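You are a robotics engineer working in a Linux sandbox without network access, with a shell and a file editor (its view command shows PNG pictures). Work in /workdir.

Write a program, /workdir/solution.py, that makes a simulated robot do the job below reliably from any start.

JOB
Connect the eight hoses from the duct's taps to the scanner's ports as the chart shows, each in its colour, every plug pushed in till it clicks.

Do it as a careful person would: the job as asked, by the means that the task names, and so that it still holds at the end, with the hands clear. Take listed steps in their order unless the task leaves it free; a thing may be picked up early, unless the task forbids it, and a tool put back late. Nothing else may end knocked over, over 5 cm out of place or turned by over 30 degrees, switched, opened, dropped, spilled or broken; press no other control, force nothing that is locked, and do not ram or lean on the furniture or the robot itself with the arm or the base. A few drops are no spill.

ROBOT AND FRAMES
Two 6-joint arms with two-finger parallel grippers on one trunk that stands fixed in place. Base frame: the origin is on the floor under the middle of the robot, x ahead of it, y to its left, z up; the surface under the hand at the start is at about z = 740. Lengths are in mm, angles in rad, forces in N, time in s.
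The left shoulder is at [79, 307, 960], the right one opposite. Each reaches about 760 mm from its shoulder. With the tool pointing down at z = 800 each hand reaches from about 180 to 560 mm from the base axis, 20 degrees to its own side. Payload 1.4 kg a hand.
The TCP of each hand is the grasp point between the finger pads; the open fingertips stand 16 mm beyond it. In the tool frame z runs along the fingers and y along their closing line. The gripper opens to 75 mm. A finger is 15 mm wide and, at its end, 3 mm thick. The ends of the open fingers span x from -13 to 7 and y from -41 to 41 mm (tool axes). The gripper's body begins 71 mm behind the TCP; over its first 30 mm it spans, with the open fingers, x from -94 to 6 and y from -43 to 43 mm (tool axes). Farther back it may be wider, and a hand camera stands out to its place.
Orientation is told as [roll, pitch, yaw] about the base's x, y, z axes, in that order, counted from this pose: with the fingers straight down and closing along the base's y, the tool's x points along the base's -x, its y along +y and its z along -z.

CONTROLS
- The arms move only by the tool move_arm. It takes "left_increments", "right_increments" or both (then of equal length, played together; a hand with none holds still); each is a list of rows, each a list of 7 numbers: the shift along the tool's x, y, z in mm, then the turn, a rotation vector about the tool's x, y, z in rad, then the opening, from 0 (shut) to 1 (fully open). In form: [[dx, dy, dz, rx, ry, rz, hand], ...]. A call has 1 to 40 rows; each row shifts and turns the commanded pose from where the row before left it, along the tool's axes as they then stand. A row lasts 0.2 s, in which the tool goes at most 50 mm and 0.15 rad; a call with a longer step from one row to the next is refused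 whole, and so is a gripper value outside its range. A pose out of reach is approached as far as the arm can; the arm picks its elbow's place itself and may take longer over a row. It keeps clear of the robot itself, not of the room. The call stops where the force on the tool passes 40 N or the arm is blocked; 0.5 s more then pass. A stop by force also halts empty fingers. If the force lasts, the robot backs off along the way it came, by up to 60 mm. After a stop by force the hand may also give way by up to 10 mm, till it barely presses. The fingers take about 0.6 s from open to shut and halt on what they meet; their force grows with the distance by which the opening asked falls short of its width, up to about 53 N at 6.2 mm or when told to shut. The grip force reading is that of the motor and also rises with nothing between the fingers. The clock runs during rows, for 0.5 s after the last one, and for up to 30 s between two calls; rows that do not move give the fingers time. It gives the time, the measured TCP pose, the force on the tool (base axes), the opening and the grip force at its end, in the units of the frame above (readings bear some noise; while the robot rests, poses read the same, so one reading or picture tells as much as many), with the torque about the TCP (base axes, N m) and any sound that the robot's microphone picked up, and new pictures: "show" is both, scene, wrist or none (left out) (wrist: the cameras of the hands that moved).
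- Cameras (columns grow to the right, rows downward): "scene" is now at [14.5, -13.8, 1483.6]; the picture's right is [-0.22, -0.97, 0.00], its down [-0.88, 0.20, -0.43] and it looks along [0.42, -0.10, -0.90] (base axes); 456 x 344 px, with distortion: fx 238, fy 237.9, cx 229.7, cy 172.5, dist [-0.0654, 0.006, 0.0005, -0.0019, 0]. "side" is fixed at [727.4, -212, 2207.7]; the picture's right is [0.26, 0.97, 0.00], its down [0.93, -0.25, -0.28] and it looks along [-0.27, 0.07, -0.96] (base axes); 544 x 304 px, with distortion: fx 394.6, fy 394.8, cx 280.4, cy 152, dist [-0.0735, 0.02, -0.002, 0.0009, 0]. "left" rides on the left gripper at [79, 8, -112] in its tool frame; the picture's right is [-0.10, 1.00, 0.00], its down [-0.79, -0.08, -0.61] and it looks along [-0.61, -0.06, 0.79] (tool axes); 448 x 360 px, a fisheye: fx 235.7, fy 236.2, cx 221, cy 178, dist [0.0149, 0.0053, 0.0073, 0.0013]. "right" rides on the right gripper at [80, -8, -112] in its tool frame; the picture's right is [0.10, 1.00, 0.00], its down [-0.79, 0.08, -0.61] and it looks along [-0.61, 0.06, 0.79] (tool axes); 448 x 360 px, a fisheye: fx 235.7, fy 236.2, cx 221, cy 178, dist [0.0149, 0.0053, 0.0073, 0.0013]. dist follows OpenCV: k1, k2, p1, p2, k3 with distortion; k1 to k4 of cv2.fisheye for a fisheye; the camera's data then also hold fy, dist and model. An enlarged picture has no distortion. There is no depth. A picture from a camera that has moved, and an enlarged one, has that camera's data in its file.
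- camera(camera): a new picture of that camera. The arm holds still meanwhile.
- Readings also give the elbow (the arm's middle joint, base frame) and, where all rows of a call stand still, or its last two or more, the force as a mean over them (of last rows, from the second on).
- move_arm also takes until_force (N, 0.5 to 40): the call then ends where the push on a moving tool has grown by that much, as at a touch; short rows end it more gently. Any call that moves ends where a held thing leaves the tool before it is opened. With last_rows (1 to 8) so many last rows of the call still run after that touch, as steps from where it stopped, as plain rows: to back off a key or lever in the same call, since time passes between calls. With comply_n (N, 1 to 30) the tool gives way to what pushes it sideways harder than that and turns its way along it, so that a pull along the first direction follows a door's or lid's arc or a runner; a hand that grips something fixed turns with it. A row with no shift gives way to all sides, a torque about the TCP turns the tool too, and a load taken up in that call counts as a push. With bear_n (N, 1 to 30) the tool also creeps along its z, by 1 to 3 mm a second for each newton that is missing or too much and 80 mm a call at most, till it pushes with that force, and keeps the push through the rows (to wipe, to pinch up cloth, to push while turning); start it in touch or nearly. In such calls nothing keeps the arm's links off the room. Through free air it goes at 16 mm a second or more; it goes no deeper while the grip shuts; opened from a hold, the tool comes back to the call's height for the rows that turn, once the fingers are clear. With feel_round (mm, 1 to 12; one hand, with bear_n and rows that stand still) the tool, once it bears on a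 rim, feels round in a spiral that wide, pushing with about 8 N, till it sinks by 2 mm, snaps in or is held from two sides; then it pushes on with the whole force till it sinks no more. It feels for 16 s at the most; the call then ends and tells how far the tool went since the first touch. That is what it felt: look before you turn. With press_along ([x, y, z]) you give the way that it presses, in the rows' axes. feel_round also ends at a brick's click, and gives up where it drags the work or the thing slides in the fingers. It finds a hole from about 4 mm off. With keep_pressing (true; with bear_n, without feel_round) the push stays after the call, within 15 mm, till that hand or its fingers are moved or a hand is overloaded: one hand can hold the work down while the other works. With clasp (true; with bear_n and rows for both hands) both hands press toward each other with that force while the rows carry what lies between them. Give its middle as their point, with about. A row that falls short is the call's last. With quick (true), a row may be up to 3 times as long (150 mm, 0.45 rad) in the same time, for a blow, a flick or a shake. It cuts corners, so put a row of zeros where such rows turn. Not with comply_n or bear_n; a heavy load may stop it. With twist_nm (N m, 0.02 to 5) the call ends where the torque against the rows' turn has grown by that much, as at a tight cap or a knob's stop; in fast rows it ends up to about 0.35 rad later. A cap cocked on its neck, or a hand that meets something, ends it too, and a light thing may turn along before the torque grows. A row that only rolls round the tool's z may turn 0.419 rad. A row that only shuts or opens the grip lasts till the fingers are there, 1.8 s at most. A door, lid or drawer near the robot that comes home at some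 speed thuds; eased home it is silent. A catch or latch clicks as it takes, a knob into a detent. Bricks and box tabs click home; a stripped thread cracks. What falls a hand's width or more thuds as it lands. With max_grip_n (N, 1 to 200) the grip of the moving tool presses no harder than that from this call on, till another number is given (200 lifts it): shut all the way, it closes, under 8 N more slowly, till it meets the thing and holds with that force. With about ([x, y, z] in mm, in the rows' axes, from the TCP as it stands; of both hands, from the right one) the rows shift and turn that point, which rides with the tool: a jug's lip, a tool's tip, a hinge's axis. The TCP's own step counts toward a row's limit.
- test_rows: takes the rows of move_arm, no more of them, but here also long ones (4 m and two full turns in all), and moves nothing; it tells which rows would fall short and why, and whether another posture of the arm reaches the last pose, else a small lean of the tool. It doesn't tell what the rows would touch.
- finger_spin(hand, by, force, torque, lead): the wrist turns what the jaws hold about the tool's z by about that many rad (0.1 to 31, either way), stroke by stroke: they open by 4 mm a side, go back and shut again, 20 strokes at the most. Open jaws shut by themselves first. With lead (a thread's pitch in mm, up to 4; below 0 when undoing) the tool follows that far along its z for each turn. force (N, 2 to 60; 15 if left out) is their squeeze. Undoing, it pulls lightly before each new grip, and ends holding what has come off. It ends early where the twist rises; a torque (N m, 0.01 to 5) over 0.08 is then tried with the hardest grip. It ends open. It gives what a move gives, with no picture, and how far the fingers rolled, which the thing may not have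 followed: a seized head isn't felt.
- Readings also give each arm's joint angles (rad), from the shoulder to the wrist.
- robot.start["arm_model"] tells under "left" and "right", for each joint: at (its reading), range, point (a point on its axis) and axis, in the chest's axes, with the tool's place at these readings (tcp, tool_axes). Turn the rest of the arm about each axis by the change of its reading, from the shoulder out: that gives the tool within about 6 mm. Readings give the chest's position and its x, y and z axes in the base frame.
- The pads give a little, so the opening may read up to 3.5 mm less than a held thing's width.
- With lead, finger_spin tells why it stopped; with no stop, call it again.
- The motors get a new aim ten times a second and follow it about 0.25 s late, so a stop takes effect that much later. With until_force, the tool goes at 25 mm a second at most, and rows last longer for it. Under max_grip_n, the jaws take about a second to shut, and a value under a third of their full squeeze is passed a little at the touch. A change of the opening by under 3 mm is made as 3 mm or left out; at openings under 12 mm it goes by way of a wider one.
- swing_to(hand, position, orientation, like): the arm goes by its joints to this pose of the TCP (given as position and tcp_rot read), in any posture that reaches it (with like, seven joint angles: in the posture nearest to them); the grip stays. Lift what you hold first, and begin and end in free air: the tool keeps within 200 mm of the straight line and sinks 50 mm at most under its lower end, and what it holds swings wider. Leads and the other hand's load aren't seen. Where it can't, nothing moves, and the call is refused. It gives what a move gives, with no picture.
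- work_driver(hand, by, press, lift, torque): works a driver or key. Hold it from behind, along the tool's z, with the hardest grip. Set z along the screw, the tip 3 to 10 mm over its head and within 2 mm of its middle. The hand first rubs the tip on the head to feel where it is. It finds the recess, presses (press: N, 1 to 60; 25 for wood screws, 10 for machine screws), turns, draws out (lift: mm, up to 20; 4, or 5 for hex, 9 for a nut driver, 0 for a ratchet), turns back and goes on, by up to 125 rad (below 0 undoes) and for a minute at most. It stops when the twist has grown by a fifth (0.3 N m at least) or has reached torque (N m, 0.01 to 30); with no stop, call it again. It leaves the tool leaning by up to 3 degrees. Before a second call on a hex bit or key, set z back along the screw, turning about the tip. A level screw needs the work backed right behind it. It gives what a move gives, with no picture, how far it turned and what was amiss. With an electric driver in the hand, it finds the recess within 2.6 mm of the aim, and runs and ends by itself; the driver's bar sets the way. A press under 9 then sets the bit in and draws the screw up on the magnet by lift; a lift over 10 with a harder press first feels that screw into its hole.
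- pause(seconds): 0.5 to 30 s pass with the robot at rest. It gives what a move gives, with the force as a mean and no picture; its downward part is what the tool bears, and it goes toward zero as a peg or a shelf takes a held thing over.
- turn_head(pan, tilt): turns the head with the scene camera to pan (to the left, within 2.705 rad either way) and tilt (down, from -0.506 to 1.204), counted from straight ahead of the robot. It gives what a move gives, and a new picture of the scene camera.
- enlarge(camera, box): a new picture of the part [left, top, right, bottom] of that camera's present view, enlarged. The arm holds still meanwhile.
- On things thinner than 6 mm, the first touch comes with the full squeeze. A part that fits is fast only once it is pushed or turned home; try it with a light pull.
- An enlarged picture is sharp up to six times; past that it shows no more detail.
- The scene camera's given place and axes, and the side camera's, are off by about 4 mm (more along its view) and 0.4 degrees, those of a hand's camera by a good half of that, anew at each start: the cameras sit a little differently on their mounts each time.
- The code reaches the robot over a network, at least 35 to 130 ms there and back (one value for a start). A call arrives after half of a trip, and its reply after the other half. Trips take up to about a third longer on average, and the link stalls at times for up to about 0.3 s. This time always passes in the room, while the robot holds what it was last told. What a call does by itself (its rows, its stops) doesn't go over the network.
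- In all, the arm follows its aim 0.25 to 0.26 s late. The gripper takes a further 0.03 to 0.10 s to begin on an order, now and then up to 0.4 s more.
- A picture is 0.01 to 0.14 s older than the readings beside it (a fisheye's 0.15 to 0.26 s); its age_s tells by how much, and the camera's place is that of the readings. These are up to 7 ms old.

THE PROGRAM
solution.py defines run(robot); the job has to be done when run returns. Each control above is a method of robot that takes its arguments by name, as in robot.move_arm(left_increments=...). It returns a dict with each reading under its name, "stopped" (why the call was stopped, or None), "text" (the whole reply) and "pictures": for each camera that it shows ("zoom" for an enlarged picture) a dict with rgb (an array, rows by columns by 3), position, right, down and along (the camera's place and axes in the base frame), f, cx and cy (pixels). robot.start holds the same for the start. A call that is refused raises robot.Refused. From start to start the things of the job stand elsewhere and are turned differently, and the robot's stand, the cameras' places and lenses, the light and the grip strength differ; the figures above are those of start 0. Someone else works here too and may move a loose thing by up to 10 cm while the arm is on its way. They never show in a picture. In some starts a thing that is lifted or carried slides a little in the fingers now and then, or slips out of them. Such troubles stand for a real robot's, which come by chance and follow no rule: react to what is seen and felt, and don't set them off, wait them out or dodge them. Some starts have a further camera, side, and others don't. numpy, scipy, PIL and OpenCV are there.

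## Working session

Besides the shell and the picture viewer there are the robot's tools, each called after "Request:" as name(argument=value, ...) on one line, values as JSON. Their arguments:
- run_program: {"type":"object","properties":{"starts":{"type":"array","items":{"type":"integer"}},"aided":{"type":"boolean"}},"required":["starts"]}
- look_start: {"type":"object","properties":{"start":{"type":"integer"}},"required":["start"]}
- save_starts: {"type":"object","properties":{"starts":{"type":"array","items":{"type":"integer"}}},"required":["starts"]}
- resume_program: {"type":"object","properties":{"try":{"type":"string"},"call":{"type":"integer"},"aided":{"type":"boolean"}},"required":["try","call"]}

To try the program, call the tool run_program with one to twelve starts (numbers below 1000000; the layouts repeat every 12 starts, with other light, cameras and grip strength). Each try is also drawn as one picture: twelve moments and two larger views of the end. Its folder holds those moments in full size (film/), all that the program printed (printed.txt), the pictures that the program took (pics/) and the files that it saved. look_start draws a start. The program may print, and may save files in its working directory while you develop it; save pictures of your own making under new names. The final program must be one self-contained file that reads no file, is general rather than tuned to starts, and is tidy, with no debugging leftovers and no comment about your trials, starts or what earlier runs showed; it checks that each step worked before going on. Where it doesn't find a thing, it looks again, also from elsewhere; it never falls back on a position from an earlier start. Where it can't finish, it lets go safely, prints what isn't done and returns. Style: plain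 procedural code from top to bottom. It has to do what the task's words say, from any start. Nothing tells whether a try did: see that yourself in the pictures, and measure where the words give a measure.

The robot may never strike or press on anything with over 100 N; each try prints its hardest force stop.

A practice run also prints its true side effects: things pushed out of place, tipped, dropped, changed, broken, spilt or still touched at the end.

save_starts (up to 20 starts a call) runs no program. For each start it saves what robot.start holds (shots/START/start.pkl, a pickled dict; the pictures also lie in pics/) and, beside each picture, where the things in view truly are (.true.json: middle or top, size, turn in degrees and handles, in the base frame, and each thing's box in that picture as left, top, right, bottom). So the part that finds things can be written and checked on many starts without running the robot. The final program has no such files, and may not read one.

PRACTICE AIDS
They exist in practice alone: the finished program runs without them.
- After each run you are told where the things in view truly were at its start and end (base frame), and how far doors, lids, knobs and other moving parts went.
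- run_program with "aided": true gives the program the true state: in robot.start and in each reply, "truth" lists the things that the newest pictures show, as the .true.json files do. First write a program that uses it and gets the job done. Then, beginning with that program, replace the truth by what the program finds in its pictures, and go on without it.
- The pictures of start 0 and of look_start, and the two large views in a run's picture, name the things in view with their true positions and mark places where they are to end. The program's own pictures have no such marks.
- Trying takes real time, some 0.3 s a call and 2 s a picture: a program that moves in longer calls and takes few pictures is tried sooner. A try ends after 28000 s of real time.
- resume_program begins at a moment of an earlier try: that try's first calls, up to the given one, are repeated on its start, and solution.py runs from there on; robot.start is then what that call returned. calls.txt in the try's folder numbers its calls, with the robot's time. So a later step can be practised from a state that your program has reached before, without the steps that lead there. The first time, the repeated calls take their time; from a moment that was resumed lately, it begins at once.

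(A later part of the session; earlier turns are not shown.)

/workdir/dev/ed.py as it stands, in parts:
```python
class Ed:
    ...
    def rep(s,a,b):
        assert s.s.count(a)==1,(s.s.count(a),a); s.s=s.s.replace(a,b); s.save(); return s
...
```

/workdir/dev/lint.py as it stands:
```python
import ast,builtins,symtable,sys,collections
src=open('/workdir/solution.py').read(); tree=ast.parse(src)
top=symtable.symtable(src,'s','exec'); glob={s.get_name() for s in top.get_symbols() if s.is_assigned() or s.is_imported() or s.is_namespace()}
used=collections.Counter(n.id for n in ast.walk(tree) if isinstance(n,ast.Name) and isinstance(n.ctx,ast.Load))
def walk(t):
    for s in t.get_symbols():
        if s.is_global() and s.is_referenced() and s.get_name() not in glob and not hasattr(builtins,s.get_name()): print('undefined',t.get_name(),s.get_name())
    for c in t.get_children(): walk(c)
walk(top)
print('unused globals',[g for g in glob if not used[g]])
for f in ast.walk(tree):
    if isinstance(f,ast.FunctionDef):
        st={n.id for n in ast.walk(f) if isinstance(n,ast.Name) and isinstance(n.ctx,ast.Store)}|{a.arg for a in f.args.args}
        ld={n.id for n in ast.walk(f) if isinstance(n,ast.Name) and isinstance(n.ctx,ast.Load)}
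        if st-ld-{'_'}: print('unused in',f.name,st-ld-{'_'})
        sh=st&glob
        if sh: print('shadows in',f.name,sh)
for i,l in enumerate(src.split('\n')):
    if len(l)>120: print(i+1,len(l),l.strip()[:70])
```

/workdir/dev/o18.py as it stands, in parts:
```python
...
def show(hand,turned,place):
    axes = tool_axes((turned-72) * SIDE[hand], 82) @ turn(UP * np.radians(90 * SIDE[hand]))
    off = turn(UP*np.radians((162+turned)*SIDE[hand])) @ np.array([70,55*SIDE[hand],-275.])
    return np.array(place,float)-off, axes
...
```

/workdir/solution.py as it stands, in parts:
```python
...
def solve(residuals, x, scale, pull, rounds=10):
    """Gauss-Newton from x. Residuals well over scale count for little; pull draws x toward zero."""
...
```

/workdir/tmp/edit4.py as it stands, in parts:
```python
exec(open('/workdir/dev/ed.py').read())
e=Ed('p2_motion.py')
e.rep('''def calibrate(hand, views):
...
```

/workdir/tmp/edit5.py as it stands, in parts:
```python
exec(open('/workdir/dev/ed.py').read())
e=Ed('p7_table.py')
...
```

```bash
cd /workdir && sed -n 1,470p solution.py
```

```text
"""Connects the eight test hoses from the duct's taps to the scanner's ports.

The head camera finds the rig and reads the chart. One hand picks a hose up by a plug, the other
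takes the plug that hangs down, and each hand aims its plug by its own camera and pushes it home.
Lengths are in mm, angles in rad unless a name or comment says degrees.
"""
import itertools

import cv2
import numpy as np
from scipy.optimize import linear_sum_assignment
from scipy.spatial.transform import Rotation

SIDE = {"left": 1, "right": -1}
OTHER = {"left": "right", "right": "left"}
UP = np.array([0.0, 0.0, 1.0])
TABLE = 740.0

# The rig, in its own frame: origin on the table under the middle of the port row, x toward the duct.
PORTS = {str(i + 1): np.array([0.0, 147.0 - 42 * i, 40.0]) for i in range(8)}
TAPS = {name: np.array([168.0, y, 108.0])
        for name, y in zip("ABCDEFGH", (175, 135, 95, 55, -55, -95, -135, -175))}
HOLES = {**PORTS, **TAPS}
# The flat tops that hold the holes: the holes' names and the bounds in x and y.
PLATES = {"scanner": ("12345678", (-42, 16, -171, 171)),
          "red": ("ABCD", (138.5, 178, 39, 191)),
          "blue": ("EFGH", (138.5, 178, -191, -39))}


# ---------------------------------------------------------------- geometry

def unit(v):
    v = np.asarray(v, float)
    return v / np.linalg.norm(v)


def turn(vector):
    """Rotation matrix of a rotation vector."""
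    return cv2.Rodrigues(np.asarray(vector, float))[0]


def turn_vector(matrix):
    return Rotation.from_matrix(matrix).as_rotvec()


def turn_onto(a, b):
    """The smallest rotation that takes direction a to direction b."""
    axis = np.cross(a, b)
    return turn(axis / max(np.linalg.norm(axis), 1e-9) * np.arctan2(np.linalg.norm(axis), np.dot(a, b)))


def angle_between(a, b):
    """In degrees."""
    return np.degrees(np.arctan2(np.linalg.norm(np.cross(a, b)), np.dot(a, b)))


def level(degrees):
    """The horizontal direction with this bearing."""
    return np.array([np.cos(np.radians(degrees)), np.sin(np.radians(degrees)), 0.0])


def tool_axes(heading, tilt):
    """Tool axes with the fingers leaning by tilt toward heading (degrees); the camera is on the other side."""
    return turn(UP * np.radians(heading)) @ turn([0, -np.radians(tilt), 0]) @ np.diag([-1.0, 1.0, -1.0])


def camera_axes(pic):
    return np.array([pic["right"], pic["down"], pic["along"]], float).T


def project(pic, points):
    """Pixels at which a picture shows these points."""
    c = (np.asarray(points, float) - np.asarray(pic["position"], float)) @ camera_axes(pic)
    k = pic.get("dist")
    if pic.get("model") == "fisheye":
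        r = np.maximum(np.hypot(c[..., 0], c[..., 1]), 1e-9)
        t = np.arctan2(r, c[..., 2])
        scale = t * (1 + k[0] * t**2 + k[1] * t**4 + k[2] * t**6 + k[3] * t**8) / r
        x, y = c[..., 0] * scale, c[..., 1] * scale
    else:
        depth = np.maximum(c[..., 2], 1e-3)
        x, y = c[..., 0] / depth, c[..., 1] / depth
        if k is not None:
            r2 = np.minimum(x * x + y * y, 3.0)
            radial = 1 + k[0] * r2 + k[1] * r2**2 + k[4] * r2**3
            x, y = (x * radial + 2 * k[2] * x * y + k[3] * (r2 + 2 * x * x),
                    y * radial + 2 * k[3] * x * y + k[2] * (r2 + 2 * y * y))
    return np.stack([pic["f"] * x + pic["cx"], pic.get("fy", pic["f"]) * y + pic["cy"]], -1)


def sight_line(pic, pixel):
    """Direction in which an enlarged (undistorted) picture looks at this pixel."""
    x, y = (pixel[0] - pic["cx"]) / pic["f"], (pixel[1] - pic["cy"]) / pic.get("fy", pic["f"])
    return unit(camera_axes(pic) @ [x, y, 1.0])


def sample(image, pixels):
    """The image's values at these pixels (rows by columns by 2); zero outside."""
    pixels = np.clip(pixels, -9999, 9999).astype(np.float32)
    return cv2.remap(image.astype(np.float32), pixels[..., 0], pixels[..., 1], cv2.INTER_LINEAR)


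def grid(bounds, step, z):
    """Points of a level plane; rows run along x and columns along y."""
    x, y = np.meshgrid(np.arange(bounds[0], bounds[1] + step / 2, step),
                       np.arange(bounds[2], bounds[3] + step / 2, step), indexing="ij")
    return np.stack([x, y, np.full_like(x, z, dtype=float)], -1)


def placed(frame, points):
    """Points given in a frame (origin, axes), in the base frame."""
    return frame[0] + np.asarray(points, float) @ frame[1].T


def solve(residuals, x, scale, pull, rounds=10):
    """Gauss-Newton from x. Residuals well over scale count for little; pull draws x toward zero."""
    for _ in range(rounds):
        here = residuals(x)
        slopes = np.array([(residuals(x + d) - here) / 0.02 for d in np.eye(len(x)) * 0.02])
        weighted = slopes / (1 + (here / scale)**2) / len(here)
        step = np.linalg.solve(weighted @ slopes.T + pull**2 * np.eye(len(x)), weighted @ here + pull**2 * x)
        x = x - step / max(abs(step).max(), 1)
        if abs(step).max() < 0.01:
            break
    return x


def blur(image, sigma):
    return cv2.GaussianBlur(image, (0, 0), sigma)


def disc(diameter):
    return cv2.getStructuringElement(cv2.MORPH_ELLIPSE, (diameter, diameter))


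# ---------------------------------------------------------------- the arms

# Joints, in this order: bearing, shoulder, elbow bend, wrist pitch, wrist yaw, roll.
LOW = np.array([-2.5, -1.53, 0.15, -1.53, -1.53, -2.05])
HIGH = np.array([2.5, 2.05, 2.81, 1.53, 1.53, 2.05])
UPPER_ARM, FOREARM, WRIST_LINK, WRIST_TO_TCP = 263.9, 252.1, 74.0, np.array([44.0, 0.0, 166.3])
STIFFNESS = np.array([80.0, 80.0, 80.0, 10.0, 10.0, 10.0])          # N m per rad
FRICTION = np.array([0.0045, 0.009, 0.008, 0.010, 0.006, 0.006])    # lead at which a joint starts to move

LINK = {}     # the robot and its newest readings
STATE = {}    # what the program has commanded and found out


class Trouble(Exception):
    """A step has failed."""


def call(control, **arguments):
    try:
        reply = getattr(LINK["robot"], control)(**arguments)
    except LINK["robot"].Refused as refusal:
        raise Trouble(f"{control} was refused: {refusal}") from None
    if "left_position" in reply:
        LINK["readings"] = reply
    return reply


def reading(hand, name):
    return LINK["readings"][f"{hand}_{name}"]


def pose(hand):
    """The measured place and axes of the tool."""
    axes = Rotation.from_euler("xyz", reading(hand, "tcp_rot")).as_matrix() @ np.diag([-1.0, 1.0, -1.0])
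    return np.array(reading(hand, "position"), float), axes


def arm_base(hand):
    return np.array([60.0, 300.0 * SIDE[hand], 960.0])


def arm_pose(hand, q):
    """The tool's place and axes at these joint angles."""
    ahead = level(np.degrees(q[0]))
    pitch = q[1] + q[2] + q[3] + 0.24
    upper, fore, link, normal = (np.sin(a) * ahead + np.cos(a) * UP
                                 for a in (q[1], q[1] + q[2], pitch, pitch - np.pi / 2))
    z = np.cos(q[4]) * link + np.sin(q[4]) * np.array([-ahead[1], ahead[0], 0.0])
    x = -turn(-z * q[5]) @ normal
    axes = np.column_stack([x, np.cross(z, x), z])
    wrist = arm_base(hand) + 20 * ahead + UPPER_ARM * upper + FOREARM * fore + WRIST_LINK * link
    return wrist + axes @ WRIST_TO_TCP, axes


def arm_joints(hand, position, axes):
    """The joint angles for a tool pose; out of reach, the elbow comes out straight."""
    wrist = position - axes @ WRIST_TO_TCP - arm_base(hand)
    bearing = np.arctan2(wrist[1], wrist[0])
    ahead = level(np.degrees(bearing))
    z = axes[:, 2]
    pitch = np.arctan2(z @ ahead, z[2]) % (2 * np.pi)
    out, high = wrist @ ahead - 20 - WRIST_LINK * np.sin(pitch), wrist[2] - WRIST_LINK * np.cos(pitch)
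    bend = np.arccos(np.clip((out**2 + high**2 - UPPER_ARM**2 - FOREARM**2) / (2 * UPPER_ARM * FOREARM), -1, 1))
    shoulder = np.arctan2(out, high) - np.arctan2(FOREARM * np.sin(bend), UPPER_ARM + FOREARM * np.cos(bend))
    normal = np.sin(pitch) * UP - np.cos(pitch) * ahead
    yaw = np.arcsin(np.clip(z[1] * ahead[0] - z[0] * ahead[1], -1, 1))
    roll = np.arctan2(-normal @ axes[:, 1], -normal @ axes[:, 0])
    return np.array([bearing, shoulder, bend, pitch - shoulder - bend - 0.24, yaw, roll])


def joints(hand):
    return arm_joints(hand, *pose(hand))


def slack(hand, position, axes):
    """How far the nearest joint is from its limit in this pose; below zero it is out of reach."""
    q = arm_joints(hand, position, axes)
    return min((q - LOW).min(), (HIGH - q).min())


def jacobian(hand, q, point):
    """How a point that rides with the tool moves, in mm per rad of each joint (3 by 6)."""
    position, axes = arm_pose(hand, q)
    local = axes.T @ (point - position)
    return np.column_stack([(placed(arm_pose(hand, q + d), local) - point) / 1e-4 for d in np.eye(6) * 1e-4])


def rows_between(hand, before, after, count):
    """So many rows of move_arm that lead the commanded joints from one aim to the next."""
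    poses = [arm_pose(hand, q) for q in np.linspace(before, after, count + 1)]
    return [[*map(float, r0.T @ (p1 - p0)), *map(float, turn_vector(r0.T @ r1)), STATE["opening"][hand]]
            for (p0, r0), (p1, r1) in zip(poses, poses[1:])]


def swing(hand, position, axes, **options):
    """Takes a hand to a pose by its joints, which leaves it with a known command."""
    angles = Rotation.from_matrix(axes @ np.diag([-1.0, 1.0, -1.0])).as_euler("xyz")
    reply = call("swing_to", hand=hand, position=position.tolist(), orientation=angles.tolist(), **options)
    STATE["aim"][hand] = arm_joints(hand, position, axes)
    if reply["stopped"]:
        STATE["aim"] = {hand: joints(hand) for hand in SIDE}
    STATE["sag"][hand] = np.zeros(6)


def settle(hand):
    """Makes a hand's present pose its command, which is unknown after a move that fell short."""
    try:
        swing(hand, *pose(hand), like=list(reading(hand, "joint angles")))
    except Trouble:
        STATE["aim"][hand] = joints(hand) + STATE["sag"][hand]


def play(aims, **options):
    """Leads the commanded joints of one or both hands through lists of aims, one row each if they are near."""
    rows = {hand: [] for hand in aims}
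    longest = np.array([44, 0.135]) * (3 if options.get("quick") else 1)
    for k in range(len(next(iter(aims.values())))):
        before = {hand: aims[hand][k - 1] if k else STATE["aim"][hand] for hand in aims}
        for count in itertools.count(1):
            steps = {hand: rows_between(hand, before[hand], aims[hand][k], count) for hand in aims}
            if (np.linalg.norm(np.array(list(steps.values()))[..., :6].reshape(-1, 2, 3), axis=2) <= longest).all():
                break
        rows = {hand: rows[hand] + steps[hand] for hand in aims}
    for first in range(0, len(next(iter(rows.values()))), 40):
        reply = call("move_arm", **{f"{hand}_increments": rows[hand][first:first + 40] for hand in aims}, **options)
        if reply["stopped"]:
            STATE["aim"] = {hand: joints(hand) for hand in SIDE}
            return reply
        if "out of reach" in reply["text"]:
            for hand in aims:
                settle(hand)
            return {**reply, "stopped": "out of reach"}
    STATE["aim"].update({hand: aims[hand][-1] for hand in aims})
    return reply


def move(goals, speed=170.0, **options):
    """Moves hands straight to their goals (place, axes), each joint's command leading by its friction and sag."""
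    if any(slack(hand, *goal) < min(0, slack(hand, *pose(hand))) for hand, goal in goals.items()):
        raise Trouble("a place is out of reach")
    starts = {hand: pose(hand) for hand in goals}
    turns = {hand: turn_vector(starts[hand][1].T @ goals[hand][1]) for hand in goals}
    length = max(max(np.linalg.norm(goals[hand][0] - starts[hand][0]), 300 * np.linalg.norm(turns[hand]))
                 for hand in goals)
    shares = np.linspace(0, 1, int(length / (0.2 * speed)) + 2)
    aims, begins, ways = {}, {}, {}
    for hand, (position, axes) in starts.items():
        path = np.array([arm_joints(hand, position + s * (goals[hand][0] - position), axes @ turn(s * turns[hand]))
                         for s in shares])
        if (path[1:] < LOW).any() or (path[1:] > HIGH).any() or abs(np.diff(path, axis=0)).max() > 0.5:
            path = np.linspace(path[0], path[-1], len(shares))
        way = np.clip(np.diff(path, axis=0) / 0.001, -1, 1)
        aims[hand] = list(np.clip(path[1:] + STATE["sag"][hand] + way * FRICTION, LOW, HIGH))
        aims[hand] += aims[hand][-1:] * 2
        begins[hand], ways[hand] = path[0], way[-1]
    reply = play(aims, **options)
    for hand in goals:
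        if not reply["stopped"]:
            note_sag(hand, begins[hand], ways[hand])
    return reply


def note_sag(hand, before, way):
    """Learns from a move by how much the joints rest off their command, friction aside."""
    q = joints(hand)
    lag = STATE["aim"][hand] - q
    sag = STATE["sag"][hand]
    moved = (abs(q - before) > 0.003) & (abs(way) == 1)
    sag = np.where(moved, sag + 0.7 * (lag - way * FRICTION - sag), np.clip(sag, lag - FRICTION, lag + FRICTION))
    STATE["sag"][hand] = np.clip(sag, -0.03, 0.03)


def grip(hand, opening):
    """Sets the fingers' opening (mm) and returns the width that they come to."""
    STATE["opening"][hand] = opening / 75
    play({hand: [STATE["aim"][hand]]})
    return reading(hand, "grip_width")


def arm_bearing(hand, position):
    """The bearing (degrees) of a place from the arm's base."""
    away = position - arm_base(hand)
    return np.degrees(np.arctan2(away[1], away[0]))


def in_line(hand, position, tilt, roll=0.0):
    """A pose in which the tool leans away from the arm's base by tilt and is rolled clockwise by roll (degrees)."""
    position = np.array(position, float)
    return position, tool_axes(arm_bearing(hand, position), tilt) @ turn(UP * np.radians(roll))


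def shifted(hand, way):
    """The present pose, shifted as far along this way as the arm reaches."""
    position, axes = pose(hand)
    shares = [share for share in np.linspace(0, 1, 21) if slack(hand, position + share * way, axes) > 0.05]
    return position + max(shares, default=0.0) * way, axes


def within_reach(hand, position, axes):
    """This pose, drawn back toward the arm's base if it is too far off."""
    nearer = [position - back * level(arm_bearing(hand, position)) for back in range(0, 250, 10)]
    return next((place for place in nearer if slack(hand, place, axes) > 0.1), position), axes


def rise(hand, height):
    """The pose straight above the present one, as near to this height as the arm reaches."""
    return shifted(hand, UP * max(height - pose(hand)[0][2], 0))


def park(*hands):
    """Takes hands up and out to their sides, out of the head camera's view, and gives them a known command."""
    homes = {hand: in_line(hand, (190, 560 * SIDE[hand], 1020), 15) for hand in hands}
    homes = {hand: home for hand, home in homes.items() if np.linalg.norm(home[0] - pose(hand)[0]) > 20}
    lifts = {hand: rise(hand, 1010) for hand in homes if pose(hand)[0][2] < 980}
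    for goals in (lifts, homes):
        if goals:
            move(goals, 220)
    for hand, home in homes.items():
        swing(hand, *home)


# ---------------------------------------------------------------- taking pictures

OPEN_TIP = np.array([5.0, 39.5, 16.0])    # the corner of an open finger, in the tool's frame


def turn_head(pan, tilt):
    STATE["head"] = call("turn_head", pan=float(pan), tilt=float(tilt))["pictures"]["scene"]
    return balanced("scene", STATE["head"])


def balanced(camera, pic):
    """A picture without its camera's colour cast and mounting error."""
    shift = pose(camera)[1] @ STATE["mount error"][camera] if camera in SIDE else 0.0
    return {**pic, "rgb": pic["rgb"] * STATE["gains"][camera], "position": np.array(pic["position"], float) + shift}


def hand_camera(hand):
    """The hand camera's data where the hand now is, without a picture."""
    position, axes = pose(hand)
    lens, place, mount = STATE["mount"][hand]
    right, down, along = (axes @ mount).T
    return {**lens, "position": position + axes @ (place + STATE["mount error"][hand]),
            "right": right, "down": down, "along": along}


def close_up(camera, points, margin=0.0):
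    """An enlarged picture that holds these points with a margin (mm) round them."""
    view = STATE["head"] if camera == "scene" else hand_camera(camera)
    full = np.array(view["rgb"].shape[1::-1], float)
    shape = full / full[0] if camera == "scene" else np.ones(2)
    points = np.reshape(points, (-1, 1, 3)) + margin * np.r_[camera_axes(view).T[:2], -camera_axes(view).T[:2]]
    pixels = np.clip(project(view, points.reshape(-1, 3)), 0, full)
    size = shape * min(max(full[0] / 6, *(np.ptp(pixels, axis=0) / shape)), (full / shape).min())
    corner = np.clip((pixels.min(0) + pixels.max(0) - size) / 2, 0, full - size)
    reply = call("enlarge", camera=camera, box=[int(v) for v in (*corner, *(corner + size))])
    return balanced(camera, reply["pictures"]["zoom"])


def note_cast(camera, pic):
    """Takes the light parts of a picture, which are mostly table, for grey."""
    pixels = pic["rgb"].reshape(-1, 3).astype(np.float32)
    light = pixels[(pixels.sum(1) >= np.percentile(pixels.sum(1), 50)) & (pixels.max(1) < 250)]
    grey = np.median(light / light.mean(1, keepdims=True), axis=0) if len(light) > 100 else np.ones(3)
    STATE["gains"][camera] = STATE["gains"][camera] / np.clip(grey, 0.8, 1.2).astype(np.float32)


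def mount_error(hand, views):
    """How far a hand's camera sits off its given place, from its views (tool pose, picture) of the open fingertips.

    At each point the lightest view counts, so that a dark thing behind a finger in one of them does no harm.
    None if the fingertips don't show.
    """
    wedge = np.ones((70, 70), np.float32)
    cv2.fillPoly(wedge, [np.array([[45, 15], [53, 17], [62, 57], [61, 70], [3, 70], [39, 18]])], 0)
    window = OPEN_TIP + grid((-15, 15, -15, 15), 0.2, 0)[..., :2] @ [[-0.82, 0, -0.57], [0, -1, 0]] + (-4, 2, -3)
    eye, across, sums = STATE["mount"][hand][1], [], []
    for side in ((1, 1, 1), (1, -1, 1)):
        bright = np.max([sample(pic["rgb"].max(axis=2), project(pic, placed(tool, window * side)))
                         for tool, pic in views], axis=0)
        dark = np.percentile(bright[bright > 0], 12)
        cell, score = peak(cv2.matchTemplate(np.clip(bright, dark, 1.5 * dark + 20), blur(wedge, 1.5),
                                             cv2.TM_CCOEFF_NORMED))
        if score < 0.55:
            return None
        ray = unit(sample(window, (cell[::-1] + (45, 15))[None, None])[0, 0] * side - eye)
        across.append(np.eye(3) - np.outer(ray, ray))
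        sums.append(across[-1] @ (OPEN_TIP * side))
    return np.linalg.solve(sum(across), sum(sums)) - eye


def calibrate_hands():
    """Calibrates the hands' cameras over the table, from three places and, if need be, from three more."""
    views = {hand: [] for hand in SIDE}
    for places in (((340, 430), (300, 480), (290, 400)), ((370, 500), (250, 540), (380, 380))):
        for x, y in places:
            move({hand: in_line(hand, (x, y * SIDE[hand], 950), 0) for hand in SIDE})
            for hand in SIDE:
                tips = placed(pose(hand), [OPEN_TIP, OPEN_TIP * (1, -1, 1)])
                views[hand].append((pose(hand), close_up(hand, tips, 19)))
        errors = {hand: mount_error(hand, views[hand]) for hand in SIDE}
        if all(error is not None for error in errors.values()):
            break
    for hand, error in errors.items():
        note_cast(hand, views[hand][0][1])
        if error is not None:
            STATE["mount error"][hand] = error


def begin(robot):
    """Takes the robot over."""
    LINK.update(robot=robot, readings=robot.start)
    STATE.update({"aim": {}, "sag": {}, "opening": {}, "mount": {}, "mount error": {}, "held": {},
                  "gains": {camera: np.ones(3, np.float32) for camera in ("scene", *SIDE)},
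                  "hole offset": {hand: 8 * UP for hand in SIDE}, "free spot": {hand: (420, 60) for hand in SIDE},
                  "done": [], "in seal": [], "clicked": set(), "failed at": []})
    note_cast("scene", robot.start["pictures"]["scene"])
    for hand in SIDE:
        position, axes = pose(hand)
        pic = robot.start["pictures"][hand]
        STATE["aim"][hand] = joints(hand)
        STATE["sag"][hand] = np.zeros(6)
        STATE["opening"][hand] = 1.0
        STATE["mount"][hand] = (pic, axes.T @ (pic["position"] - position), axes.T @ camera_axes(pic))
        STATE["mount error"][hand] = np.zeros(3)


# ---------------------------------------------------------------- the rig and the chart

RIM = 7    # how much of a plate's surroundings is kept with its look


def tint(rgb, colour):
    """How strongly each pixel has a hose colour, whatever its brightness: 0 for grey, about 0.6 for a plug."""
    r, g, b = np.moveaxis(rgb.astype(np.float32), -1, 0)
```

```bash
cd /workdir && python3 - <<'EOF'
exec(open('/workdir/dev/ed.py').read())
e=Ed('p2_motion.py')
e.rep("    return np.linalg.solve(sum(across), sum(sums)) - eye\n",
      "    error = np.linalg.solve(sum(across), sum(sums)) - eye\n    return error if np.linalg.norm(error) < 11 else None\n")
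e.rep("    None if the fingertips don't show.\n", "    None if the fingertips don't show near where they should.\n")
EOF
python3 dev/build.py -final && python3 dev/lint.py | grep -v shadows; grep -nE "DEV|dev_|log\(|open\(" solution.py; awk 'length>120' solution.py | head; grep -n -A3 "error = np.linalg.solve" solution.py; rm -rf dev/src_v7; cp -r src dev/src_v7; cp solution.py dev/final_v7.py; md5sum solution.py
```

```text
1886 lines
unused globals ['run']
424:    error = np.linalg.solve(sum(across), sum(sums)) - eye
425-    return error if np.linalg.norm(error) < 11 else None
426-
427-
af0276ce80d22b737aac3174e96593a7  solution.py
```

Request:
run_program(starts=[84,85,86,87,88,89,90,91,92,93,94,95])

```text
start 84: the program ran to its end; ended at 1360 s after 866 calls; force stops 2, the hardest at 40 N; side effects: none; picture: runs/064_start84/film.png
truly, at the start (base frame, mm): red test hose middle [361.0, 207.0, 744.0]; red hose plug middle [313.0, 116.0, 747.0], turned 165.0 degrees; red hose plug middle [354.0, 104.0, 747.0], turned 164.0 degrees; red test hose middle [519.0, 147.0, 744.0]; red hose plug middle [442.0, 79.0, 747.0], turned 143.0 degrees; red hose plug middle [476.0, 54.0, 747.0], turned 143.0 degrees; red test hose middle [452.0, 288.0, 744.0]; red hose plug middle [477.0, 189.0, 747.0], turned -153.0 degrees; red hose plug middle [516.0, 208.0, 747.0], turned -153.0 degrees; red test hose middle [552.0, 238.0, 745.0]; red hose plug middle [591.0, 142.0, 747.0], turned -147.0 degrees; blue test hose middle [347.0, -593.0, 744.0]; blue hose plug middle [300.0, -502.0, 747.0], turned 16.0 degrees; blue hose plug middle [340.0, -490.0, 747.0], turned 16.0 degrees; blue test hose middle [416.0, -480.0, 744.0]; blue hose plug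 middle [384.0, -384.0, 747.0], turned 7.0 degrees
truly, at the end (base frame, mm): red test hose middle [476.0, -88.0, 864.0]; red hose plug middle [387.0, -45.0, 790.0], turned -17.0 degrees; red hose plug middle [555.0, -95.0, 856.0], turned 45.0 degrees; red test hose middle [457.0, -13.0, 909.0]; red hose plug middle [555.0, -15.0, 856.0], turned 52.0 degrees; red hose plug middle [387.0, -3.0, 790.0], turned -75.0 degrees; red test hose middle [463.0, -111.0, 901.0]; red hose plug middle [555.0, -55.0, 856.0], turned 59.0 degrees; red hose plug middle [387.0, -171.0, 790.0], turned -90.0 degrees; red test hose middle [468.0, -36.0, 904.0]; red hose plug middle [555.0, 25.0, 856.0], turned 65.0 degrees; red hose plug middle [387.0, -87.0, 790.0], turned -81.0 degrees; blue test hose middle [465.0, -187.0, 901.0]; blue hose plug middle [387.0, -129.0, 790.0], turned 82.0 degrees; blue hose plug middle [555.0, -245.0, 856.0], turned 123.0 degrees; blue test hose middle [463.0, -238.0, 904.0]
All eight hoses are connected.

start 85: the program ran to its end; ended at 1461 s after 979 calls; force stops 2, the hardest at 40 N; side effects: none; picture: runs/064_start85/film.png
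truly, at the start (base frame, mm): red test hose middle [323.0, 267.0, 744.0]; red hose plug middle [306.0, 166.0, 747.0], turned -178.0 degrees; red hose plug middle [348.0, 167.0, 747.0], turned -178.0 degrees; red test hose middle [431.0, 150.0, 748.0]; red hose plug middle [451.0, 53.0, 747.0], turned -163.0 degrees; red hose plug middle [492.0, 65.0, 747.0], turned -163.0 degrees; red test hose middle [465.0, 238.0, 744.0]; red hose plug middle [420.0, 146.0, 747.0], turned 166.0 degrees; red hose plug middle [461.0, 136.0, 747.0], turned 166.0 degrees; red test hose middle [696.0, 234.0, 744.0]; red hose plug middle [644.0, 145.0, 747.0], turned 161.0 degrees; red hose plug middle [683.0, 132.0, 747.0], turned 161.0 degrees; blue test hose middle [315.0, -522.0, 746.0]; blue hose plug middle [296.0, -422.0, 747.0], turned 0.0 degrees; blue hose plug middle [329.0, -421.0, 747.0], turned 3.0 degrees; blue test hose middle [366.0, -503.0, 744.0]
truly, at the end (base frame, mm): red test hose middle [475.0, -91.0, 869.0]; red hose plug middle [387.0, -45.0, 790.0], turned -21.0 degrees; red hose plug middle [555.0, -95.0, 856.0], turned 52.0 degrees; red test hose middle [487.0, -13.0, 862.0]; red hose plug middle [555.0, -15.0, 856.0], turned 17.0 degrees; red hose plug middle [387.0, -3.0, 790.0], turned -18.0 degrees; red test hose middle [464.0, -111.0, 901.0]; red hose plug middle [555.0, -55.0, 856.0], turned 65.0 degrees; red hose plug middle [388.0, -171.0, 790.0], turned -79.0 degrees; red test hose middle [483.0, -47.0, 879.0]; red hose plug middle [387.0, -87.0, 790.0], turned -24.0 degrees; red hose plug middle [555.0, 25.0, 856.0], turned 68.0 degrees; blue test hose middle [464.0, -234.0, 905.0]; blue hose plug middle [555.0, -205.0, 856.0], turned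 139.0 degrees; blue hose plug middle [387.0, -255.0, 790.0], turned -103.0 degrees; blue test hose middle [465.0, -184.0, 903.0]
red hose from C to 5: the plug is not where it was seen
red hose from C to 5: the plug is not where it was seen
red hose from C to 5: the plug is not where it was seen
red hose from C to 5: the fingers did not close on the plug
red hose from B to 1: the hand is held back
All eight hoses are connected.

start 86: the program ran to its end; ended at 8260 s after 6572 calls; force stops 1, the hardest at 41 N; side effects: none; picture: runs/064_start86/film.png
truly, at the start (base frame, mm): red test hose middle [264.0, 233.0, 744.0]; red hose plug middle [202.0, 151.0, 747.0], turned 155.0 degrees; red hose plug middle [240.0, 133.0, 747.0], turned 155.0 degrees; red test hose middle [360.0, 273.0, 744.0]; red hose plug middle [290.0, 198.0, 747.0], turned 149.0 degrees; red hose plug middle [326.0, 176.0, 747.0], turned 149.0 degrees; red test hose middle [427.0, 160.0, 744.0]; red hose plug middle [362.0, 84.0, 747.0], turned 145.0 degrees; red hose plug middle [396.0, 60.0, 747.0], turned 145.0 degrees; red test hose middle [513.0, 234.0, 744.0]; red hose plug middle [455.0, 149.0, 747.0], turned 157.0 degrees; red hose plug middle [494.0, 133.0, 747.0], turned 157.0 degrees; blue test hose middle [208.0, -518.0, 745.0]; blue hose plug middle [209.0, -422.0, 749.0], turned -176.0 degrees; blue hose plug middle [272.0, -443.0, 752.0], turned 134.0 degrees; blue test hose middle [294.0, -470.0, 744.0]
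truly, at the end (base frame, mm): red test hose middle [380.0, -65.0, 864.0]; red hose plug middle [288.0, -121.0, 790.0], turned -1.0 degrees; red hose plug middle [455.0, -5.0, 856.0], turned 37.0 degrees; red test hose middle [387.0, -38.0, 852.0]; red hose plug middle [288.0, 5.0, 790.0], turned -32.0 degrees; red hose plug middle [455.0, -45.0, 856.0], turned 19.0 degrees; red test hose middle [392.0, -1.0, 862.0]; red hose plug middle [456.0, 75.0, 856.0], turned -129.0 degrees; red hose plug middle [287.0, -37.0, 790.0], turned 109.0 degrees; red test hose middle [285.0, 409.0, 749.0]; red hose plug middle [305.0, 300.0, 748.0], turned 53.0 degrees; red hose plug middle [397.0, 486.0, 748.0], turned 83.0 degrees; blue test hose middle [356.0, -245.0, 910.0]; blue hose plug middle [287.0, -247.0, 790.0], turned 55.0 degrees; blue hose plug middle [455.0, -235.0, 856.0], turned -45.0 degrees; blue test hose middle [379.0, -134.0, 864.0]
red hose from C to 5: the plug has shifted in the fingers
red hose from B to 1: the pin does not go into hole 1
red hose from B to 1: the pin does not find hole 1
red hose from B to 1: the pin does not find hole 1
red hose from B to 1: the hand is held back
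red hose from B to 1: the plug has shifted in the fingers
red hose from B to 1: the pin does not find hole 1
red hose from B to 1: the pin does not find hole 1
red hose from B to 1: the pin does not find hole 1
red hose from B to 1: the pin does not find hole 1
red hose from B to 1: the pin does not find hole 1
red hose from B to 1: the pin does not find hole 1
blue hose from E to 7: the pin does not find hole E
red hose from B to 1: the pin does not go into hole 1
red hose from B to 1: the pin does not find hole B
red hose from B to 1: the pin does not find hole B
red hose from B to 1: the pin does not find hole 1
red hose from B to 1: the pin does not find hole B
red hose from B to 1: the pin does not find hole 1
red hose from B to 1: the pin does not find hole B
red hose from B to 1: the pin does not find hole 1
red hose from B to 1: the pin does not find hole 1
red hose from B to 1: the pin does not find hole B
red hose from B to 1: the pin does not find hole B
Not done: no plug has clicked into 1, B

start 87: the program ran to its end; ended at 1134 s after 756 calls; force stops 0; side effects: none; picture: runs/064_start87/film.png
truly, at the start (base frame, mm): red test hose middle [278.0, 264.0, 744.0]; red hose plug middle [293.0, 163.0, 747.0], turned -159.0 degrees; red hose plug middle [332.0, 177.0, 747.0], turned -160.0 degrees; red test hose middle [415.0, 199.0, 744.0]; red hose plug middle [451.0, 103.0, 747.0], turned -147.0 degrees; red hose plug middle [486.0, 125.0, 747.0], turned -147.0 degrees; red test hose middle [495.0, 337.0, 744.0]; red hose plug middle [464.0, 240.0, 747.0], turned 175.0 degrees; red hose plug middle [506.0, 234.0, 747.0], turned 175.0 degrees; red test hose middle [563.0, 312.0, 744.0]; red hose plug middle [563.0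, 211.0, 747.0], turned -169.0 degrees; red hose plug middle [593.0, 215.0, 747.0], turned -174.0 degrees; blue test hose middle [344.0, -445.0, 744.0]; blue hose plug middle [299.0, -353.0, 747.0], turned 14.0 degrees; blue hose plug middle [340.0, -343.0, 747.0], turned 14.0 degrees; blue test hose middle [460.0, -414.0, 744.0]
truly, at the end (base frame, mm): red test hose middle [483.0, -80.0, 878.0]; red hose plug middle [387.0, -121.0, 790.0], turned -27.0 degrees; red hose plug middle [555.0, -5.0, 856.0], turned 59.0 degrees; red test hose middle [478.0, 0.0, 899.0]; red hose plug middle [387.0, -37.0, 790.0], turned -18.0 degrees; red hose plug middle [555.0, 75.0, 856.0], turned 67.0 degrees; red test hose middle [456.0, -7.0, 903.0]; red hose plug middle [555.0, -45.0, 856.0], turned 41.0 degrees; red hose plug middle [387.0, 5.0, 790.0], turned -77.0 degrees; red test hose middle [458.0, 46.0, 910.0]; red hose plug middle [555.0, 35.0, 856.0], turned 50.0 degrees; red hose plug middle [387.0, 47.0, 790.0], turned -78.0 degrees; blue test hose middle [474.0, -161.0, 864.0]; blue hose plug middle [387.0, -205.0, 790.0], turned -161.0 degrees; blue hose plug middle [555.0, -155.0, 856.0], turned 137.0 degrees; blue test hose middle [460.0, -139.0, 901.0]
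All eight hoses are connected.

start 88: the program ran to its end; ended at 1129 s after 750 calls; force stops 2, the hardest at 40 N; side effects: none; picture: runs/064_start88/film.png
truly, at the start (base frame, mm): red test hose middle [457.0, 271.0, 745.0]; red hose plug middle [406.0, 182.0, 747.0], turned 162.0 degrees; red hose plug middle [446.0, 168.0, 747.0], turned 163.0 degrees; red test hose middle [298.0, 310.0, 744.0]; red hose plug middle [279.0, 209.0, 747.0], turned -179.0 degrees; red hose plug middle [321.0, 210.0, 747.0], turned -179.0 degrees; red test hose middle [499.0, 329.0, 744.0]; red hose plug middle [488.0, 227.0, 747.0], turned -174.0 degrees; red hose plug middle [532.0, 232.0, 747.0], turned -173.0 degrees; red test hose middle [646.0, 301.0, 744.0]; red hose plug middle [637.0, 199.0, 747.0], turned -173.0 degrees; red hose plug middle [679.0, 204.0, 747.0], turned -173.0 degrees; blue test hose middle [276.0, -393.0, 744.0]; blue hose plug middle [312.0, -297.0, 747.0], turned -32.0 degrees; blue hose plug middle [348.0, -319.0, 747.0], turned -32.0 degrees; blue test hose middle [389.0, -457.0, 744.0]
truly, at the end (base frame, mm): red test hose middle [465.0, -15.0, 903.0]; red hose plug middle [555.0, 45.0, 856.0], turned 57.0 degrees; red hose plug middle [387.0, -71.0, 790.0], turned -58.0 degrees; red test hose middle [475.0, 11.0, 866.0]; red hose plug middle [387.0, 55.0, 790.0], turned -16.0 degrees; red hose plug middle [555.0, 5.0, 856.0], turned 42.0 degrees; red test hose middle [456.0, 86.0, 910.0]; red hose plug middle [555.0, 85.0, 856.0], turned 51.0 degrees; red hose plug middle [387.0, 97.0, 790.0], turned -61.0 degrees; red test hose middle [468.0, 63.0, 904.0]; red hose plug middle [555.0, 125.0,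 856.0], turned 70.0 degrees; red hose plug middle [387.0, 13.0, 790.0], turned -64.0 degrees; blue test hose middle [463.0, -126.0, 906.0]; blue hose plug middle [555.0, -105.0, 856.0], turned 138.0 degrees; blue hose plug middle [387.0, -155.0, 790.0], turned -103.0 degrees; blue test hose middle [468.0, -80.0, 903.0]
All eight hoses are connected.

start 89: the program ran to its end; ended at 2307 s after 1471 calls; force stops 1, the hardest at 40 N; side effects: none; picture: runs/064_start89/film.png
truly, at the start (base frame, mm): red test hose middle [294.0, 253.0, 744.0]; red hose plug middle [237.0, 167.0, 747.0], turned 158.0 degrees; red hose plug middle [276.0, 152.0, 747.0], turned 158.0 degrees; red test hose middle [404.0, 171.0, 744.0]; red hose plug middle [370.0, 85.0, 747.0], turned 152.0 degrees; red hose plug middle [407.0, 66.0, 747.0], turned 152.0 degrees; red test hose middle [428.0, 284.0, 744.0]; red hose plug middle [438.0, 182.0, 747.0], turned -162.0 degrees; red hose plug middle [478.0, 194.0, 747.0], turned -162.0 degrees; red test hose middle [598.0, 185.0, 744.0]; red hose plug middle [571.0, 85.0, 747.0], turned 177.0 degrees; red hose plug middle [613.0, 83.0, 747.0], turned 177.0 degrees; blue test hose middle [310.0, -503.0, 744.0]; blue hose plug middle [243.0, -428.0, 747.0], turned 34.0 degrees; blue hose plug middle [278.0, -404.0, 747.0], turned 34.0 degrees; blue test hose middle [408.0, -584.0, 744.0]
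truly, at the end (base frame, mm): red test hose middle [414.0, -60.0, 909.0]; red hose plug middle [505.0, -95.0, 856.0], turned 41.0 degrees; red hose plug middle [337.0, -45.0, 790.0], turned -69.0 degrees; red test hose middle [425.0, -33.0, 894.0]; red hose plug middle [505.0, -15.0, 856.0], turned -52.0 degrees; red hose plug middle [338.0, -3.0, 790.0], turned 44.0 degrees; red test hose middle [435.0, -127.0, 880.0]; red hose plug middle [337.0, -171.0, 790.0], turned -10.0 degrees; red hose plug middle [505.0, -55.0, 856.0], turned 56.0 degrees; red test hose middle [412.0, -32.0, 903.0]; red hose plug middle [505.0, 25.0, 856.0], turned 60.0 degrees; red hose plug middle [337.0, -87.0, 790.0], turned -72.0 degrees; blue test hose middle [412.0, -235.0, 907.0]; blue hose plug middle [505.0, -205.0, 856.0], turned 111.0 degrees; blue hose plug middle [337.0, -255.0, 790.0], turned -103.0 degrees; blue test hose middle [407.0, -297.0, 909.0]
red hose from B to 1: the hand is held back
red hose from B to 1: an arm was held up
red hose from B to 1: the pin does not find hole B
red hose from B to 1: the hand is held back
red hose from B to 1: the hand is held back
All eight hoses are connected.

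start 90: the program ran to its end; ended at 1689 s after 1037 calls; force stops 0; side effects: none; picture: runs/064_start90/film.png
truly, at the start (base frame, mm): red test hose middle [303.0, 443.0, 744.0]; red hose plug middle [297.0, 340.0, 747.0], turned -171.0 degrees; red hose plug middle [339.0, 347.0, 747.0], turned -171.0 degrees; red test hose middle [425.0, 326.0, 744.0]; red hose plug middle [461.0, 230.0, 747.0], turned -148.0 degrees; red hose plug middle [497.0, 253.0, 747.0], turned -148.0 degrees; red test hose middle [488.0, 448.0, 744.0]; red hose plug middle [476.0, 346.0, 747.0], turned -175.0 degrees; red hose plug middle [517.0, 350.0, 747.0], turned -175.0 degrees; red test hose middle [574.0, 366.0, 744.0]; blue test hose middle [320.0, -392.0, 745.0]; blue hose plug middle [304.0, -290.0, 747.0], turned -2.0 degrees; blue hose plug middle [349.0, -293.0, 747.0], turned -4.0 degrees; blue test hose middle [367.0, -350.0, 744.0]; blue hose plug middle [399.0, -251.0, 747.0], turned -30.0 degrees; blue hose plug middle [435.0, -273.0, 747.0], turned -28.0 degrees
truly, at the end (base frame, mm): red test hose middle [474.0, 110.0, 866.0]; red hose plug middle [387.0, 155.0, 790.0], turned -19.0 degrees; red hose plug middle [555.0, 105.0, 856.0], turned 44.0 degrees; red test hose middle [456.0, 189.0, 909.0]; red hose plug middle [555.0, 185.0, 856.0], turned 52.0 degrees; red hose plug middle [387.0, 197.0, 790.0], turned -78.0 degrees; red test hose middle [462.0, 90.0, 901.0]; red hose plug middle [555.0, 145.0, 856.0], turned 58.0 degrees; red hose plug middle [387.0, 29.0, 790.0], turned -78.0 degrees; red test hose middle [467.0, 165.0, 904.0]; red hose plug middle [555.0, 225.0, 856.0], turned 69.0 degrees; red hose plug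 middle [387.0, 113.0, 790.0], turned -79.0 degrees; blue test hose middle [465.0, -44.0, 900.0]; blue hose plug middle [555.0, -5.0, 856.0], turned 137.0 degrees; blue hose plug middle [387.0, -55.0, 790.0], turned -116.0 degrees; blue test hose middle [461.0, 13.0, 902.0]
blue hose from G to 8: the plugs do not sit well in the fingers
All eight hoses are connected.

start 91: the program ran to its end; ended at 1040 s after 667 calls; force stops 0; side effects: none; picture: runs/064_start91/film.png
truly, at the start (base frame, mm): red test hose middle [260.0, 332.0, 744.0]; red hose plug middle [263.0, 229.0, 747.0], turned -167.0 degrees; red hose plug middle [303.0, 239.0, 747.0], turned -167.0 degrees; red test hose middle [375.0, 316.0, 744.0]; red hose plug middle [351.0, 216.0, 747.0], turned 178.0 degrees; red hose plug middle [393.0, 215.0, 747.0], turned 178.0 degrees; red test hose middle [454.0, 234.0, 744.0]; red hose plug middle [414.0, 139.0, 747.0], turned 169.0 degrees; red hose plug middle [456.0, 132.0, 747.0], turned 169.0 degrees; red test hose middle [515.0, 313.0, 744.0]; red hose plug middle [516.0, 210.0, 747.0], turned -167.0 degrees; red hose plug middle [557.0, 219.0, 747.0], turned -167.0 degrees; blue test hose middle [224.0, -438.0, 744.0]; blue hose plug middle [258.0, -342.0, 747.0], turned -31.0 degrees; blue hose plug middle [294.0, -363.0, 747.0], turned -31.0 degrees; blue test hose middle [377.0, -428.0, 744.0]
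truly, at the end (base frame, mm): red test hose middle [427.0, 21.0, 866.0]; red hose plug middle [337.0, 47.0, 790.0], turned -8.0 degrees; red hose plug middle [505.0, 35.0, 856.0], turned 52.0 degrees; red test hose middle [426.0, -36.0, 864.0]; red hose plug middle [337.0, 5.0, 790.0], turned -12.0 degrees; red hose plug middle [505.0, -45.0, 856.0], turned 43.0 degrees; red test hose middle [410.0, -52.0, 896.0]; red hose plug middle [505.0, -5.0, 856.0], turned 57.0 degrees; red hose plug middle [337.0, -121.0, 790.0], turned -69.0 degrees; red test hose middle [412.0, 21.0, 903.0]; red hose plug middle [505.0, 75.0, 856.0], turned 65.0 degrees; red hose plug middle [337.0, -37.0, 790.0], turned -76.0 degrees; blue test hose middle [425.0, -166.0, 862.0]; blue hose plug middle [337.0, -205.0, 790.0], turned -165.0 degrees; blue hose plug middle [505.0, -155.0, 856.0], turned 141.0 degrees; blue test hose middle [410.0, -240.0, 908.0]
All eight hoses are connected.

start 92: the program ran to its end; ended at 1224 s after 806 calls; force stops 5, the hardest at 47 N; side effects: none; picture: runs/064_start92/film.png
truly, at the start (base frame, mm): red test hose middle [343.0, 268.0, 744.0]; red hose plug middle [354.0, 166.0, 747.0], turned -161.0 degrees; red hose plug middle [394.0, 180.0, 747.0], turned -162.0 degrees; red test hose middle [275.0, 331.0, 744.0]; red hose plug middle [233.0, 238.0, 747.0], turned 167.0 degrees; red hose plug middle [272.0, 227.0, 747.0], turned 169.0 degrees; red test hose middle [425.0, 356.0, 744.0]; red hose plug middle [390.0, 259.0, 747.0], turned 172.0 degrees; red hose plug middle [432.0, 253.0, 747.0], turned 172.0 degrees; red test hose middle [530.0, 309.0, 744.0]; red hose plug middle [538.0, 206.0, 747.0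], turned -163.0 degrees; red hose plug middle [578.0, 218.0, 747.0], turned -163.0 degrees; blue test hose middle [189.0, -433.0, 744.0]; blue hose plug middle [189.0, -331.0, 747.0], turned -12.0 degrees; blue hose plug middle [230.0, -339.0, 747.0], turned -12.0 degrees; blue test hose middle [293.0, -434.0, 744.0]
truly, at the end (base frame, mm): red test hose middle [359.0, 94.0, 909.0]; red hose plug middle [455.0, 85.0, 856.0], turned 48.0 degrees; red hose plug middle [287.0, 97.0, 790.0], turned -67.0 degrees; red test hose middle [381.0, -12.0, 858.0]; red hose plug middle [288.0, -71.0, 791.0], turned 2.0 degrees; red hose plug middle [455.0, 45.0, 856.0], turned 54.0 degrees; red test hose middle [380.0, 18.0, 862.0]; red hose plug middle [287.0, 55.0, 790.0], turned -4.0 degrees; red hose plug middle [455.0, 5.0, 856.0], turned 39.0 degrees; red test hose middle [367.0, 68.0, 905.0]; red hose plug middle [455.0, 125.0, 856.0], turned 63.0 degrees; red hose plug middle [288.0, 14.0, 790.0], turned -62.0 degrees; blue test hose middle [389.0, -156.0, 879.0]; blue hose plug middle [287.0, -113.0, 790.0], turned -175.0 degrees; blue hose plug middle [455.0, -225.0, 856.0], turned 107.0 degrees; blue test hose middle [382.0, -125.0, 860.0]
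blue hose from E to 7: the hand is held back
All eight hoses are connected.

start 93: the program ran to its end; ended at 1278 s after 875 calls; force stops 0; side effects: none; picture: runs/064_start93/film.png
truly, at the start (base frame, mm): red test hose middle [294.0, 406.0, 744.0]; red hose plug middle [300.0, 303.0, 747.0], turned -165.0 degrees; red hose plug middle [341.0, 314.0, 747.0], turned -165.0 degrees; red test hose middle [413.0, 427.0, 744.0]; red hose plug middle [401.0, 325.0, 747.0], turned -175.0 degrees; red hose plug middle [443.0, 329.0, 747.0], turned -175.0 degrees; red test hose middle [533.0, 333.0, 748.0]; red hose plug middle [467.0, 262.0, 748.0], turned -48.0 degrees; red hose plug middle [495.0, 241.0, 747.0], turned -18.0 degrees; red test hose middle [579.0, 315.0, 744.0]; red hose plug middle [622.0, 224.0, 747.0], turned -142.0 degrees; red hose plug middle [656.0, 244.0, 747.0], turned -143.0 degrees; blue test hose middle [373.0, -323.0, 744.0]; blue hose plug middle [308.0, -244.0, 747.0], turned 29.0 degrees; blue hose plug middle [344.0, -224.0, 747.0], turned 28.0 degrees; blue test hose middle [409.0, -424.0, 746.0]
truly, at the end (base frame, mm): red test hose middle [484.0, 20.0, 873.0]; red hose plug middle [387.0, -21.0, 790.0], turned -22.0 degrees; red hose plug middle [555.0, 95.0, 856.0], turned 56.0 degrees; red test hose middle [459.0, 103.0, 901.0]; red hose plug middle [555.0, 55.0, 856.0], turned 41.0 degrees; red hose plug middle [387.0, 105.0, 790.0], turned -79.0 degrees; red test hose middle [458.0, 146.0, 911.0]; red hose plug middle [387.0, 147.0, 790.0], turned 126.0 degrees; red hose plug middle [555.0, 135.0, 856.0], turned -132.0 degrees; red test hose middle [486.0, 97.0, 894.0]; red hose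 plug middle [555.0, 174.0, 857.0], turned -113.0 degrees; red hose plug middle [387.0, 63.0, 790.0], turned 160.0 degrees; blue test hose middle [464.0, -85.0, 905.0]; blue hose plug middle [555.0, -55.0, 856.0], turned 141.0 degrees; blue hose plug middle [387.0, -105.0, 790.0], turned -104.0 degrees; blue test hose middle [478.0, -27.0, 893.0]
red hose from D to 2: a plug slipped out
red hose from B to 1: a place is out of reach
red hose from A to 3: a place is out of reach
red hose from A to 3: a place is out of reach
All eight hoses are connected.

start 94: the program ran to its end; ended at 1366 s after 877 calls; force stops 1, the hardest at 40 N; side effects: none; picture: runs/064_start94/film.png
truly, at the start (base frame, mm): red test hose middle [354.0, 208.0, 744.0]; red hose plug middle [292.0, 126.0, 747.0], turned 155.0 degrees; red hose plug middle [330.0, 108.0, 747.0], turned 155.0 degrees; red test hose middle [440.0, 205.0, 744.0]; red hose plug middle [451.0, 104.0, 747.0], turned -165.0 degrees; red hose plug middle [492.0, 115.0, 747.0], turned -165.0 degrees; red test hose middle [478.0, 297.0, 744.0]; red hose plug middle [473.0, 194.0, 747.0], turned -171.0 degrees; red hose plug middle [515.0, 201.0, 747.0], turned -171.0 degrees; red test hose middle [672.0, 297.0, 744.0]; red hose plug middle [620.0, 208.0, 747.0], turned 162.0 degrees; blue test hose middle [324.0, -531.0, 745.0]; blue hose plug middle [305.0, -429.0, 747.0], turned 0.0 degrees; blue hose plug middle [354.0, -432.0, 747.0], turned -5.0 degrees; blue test hose middle [507.0, -394.0, 744.0]; blue hose plug middle [431.0, -325.0, 747.0], turned 36.0 degrees
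truly, at the end (base frame, mm): red test hose middle [478.0, -32.0, 861.0]; red hose plug middle [387.0, 5.0, 790.0], turned -6.0 degrees; red hose plug middle [555.0, -45.0, 856.0], turned 38.0 degrees; red test hose middle [460.0, 50.0, 909.0]; red hose plug middle [555.0, 35.0, 856.0], turned 48.0 degrees; red hose plug middle [387.0, 47.0, 790.0], turned -67.0 degrees; red test hose middle [480.0, -78.0, 876.0]; red hose plug middle [387.0, -121.0, 790.0], turned -17.0 degrees; red hose plug middle [555.0, -5.0, 856.0], turned 51.0 degrees; red test hose middle [469.0, 14.0, 903.0]; red hose plug middle [555.0, 75.0, 856.0], turned 59.0 degrees; red hose plug middle [387.0, -37.0, 790.0], turned -82.0 degrees; blue test hose middle [462.0, -134.0, 902.0]; blue hose plug middle [555.0, -195.0, 856.0], turned 118.0 degrees; blue hose plug middle [387.0, -79.0, 790.0], turned -121.0 degrees; blue test hose middle [480.0, -175.0, 862.0]
blue hose from E to 7: the hand is held back
blue hose from G to 8: a plug slipped out
All eight hoses are connected.

start 95: the program ran to its end; ended at 1076 s after 721 calls; force stops 3, the hardest at 40 N; side effects: none; picture: runs/064_start95/film.png
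truly, at the start (base frame, mm): red test hose middle [379.0, 439.0, 744.0]; red hose plug middle [371.0, 337.0, 747.0], turned -173.0 degrees; red hose plug middle [412.0, 342.0, 747.0], turned -173.0 degrees; red test hose middle [461.0, 373.0, 745.0]; red hose plug middle [415.0, 280.0, 747.0], turned 167.0 degrees; red hose plug middle [463.0, 270.0, 747.0], turned 169.0 degrees; red test hose middle [549.0, 285.0, 749.0]; red hose plug middle [514.0, 185.0, 747.0], turned -172.0 degrees; red hose plug middle [556.0, 191.0, 747.0], turned -172.0 degrees; red test hose middle [516.0, 362.0, 745.0]; red hose plug middle [550.0, 265.0, 747.0], turned -147.0 degrees; red hose plug middle [591.0, 290.0, 747.0], turned -146.0 degrees; blue test hose middle [352.0, -345.0, 744.0]; blue hose plug middle [345.0, -243.0, 747.0], turned -8.0 degrees; blue hose plug middle [386.0, -248.0, 747.0], turned -8.0 degrees; blue test hose middle [446.0, -393.0, 744.0]
truly, at the end (base frame, mm): red test hose middle [514.0, 89.0, 908.0]; red hose plug middle [605.0, 55.0, 856.0], turned 44.0 degrees; red hose plug middle [437.0, 105.0, 790.0], turned -64.0 degrees; red test hose middle [525.0, 22.0, 901.0]; red hose plug middle [605.0, 95.0, 856.0], turned 60.0 degrees; red hose plug middle [437.0, -21.0, 790.0], turned -23.0 degrees; red test hose middle [506.0, 144.0, 906.0]; red hose plug middle [605.0, 134.0, 856.0], turned 77.0 degrees; red hose plug middle [437.0, 147.0, 790.0], turned -49.0 degrees; red test hose middle [513.0, 116.0, 904.0]; red hose plug middle [605.0, 175.0, 856.0], turned 70.0 degrees; red hose plug middle [437.0, 63.0, 790.0], turned -73.0 degrees; blue test hose middle [513.0, -82.0, 906.0]; blue hose plug middle [605.0, -55.0, 856.0], turned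 136.0 degrees; blue hose plug middle [437.0, -105.0, 790.0], turned -101.0 degrees; blue test hose middle [517.0, -34.0, 902.0]
All eight hoses are connected.
```

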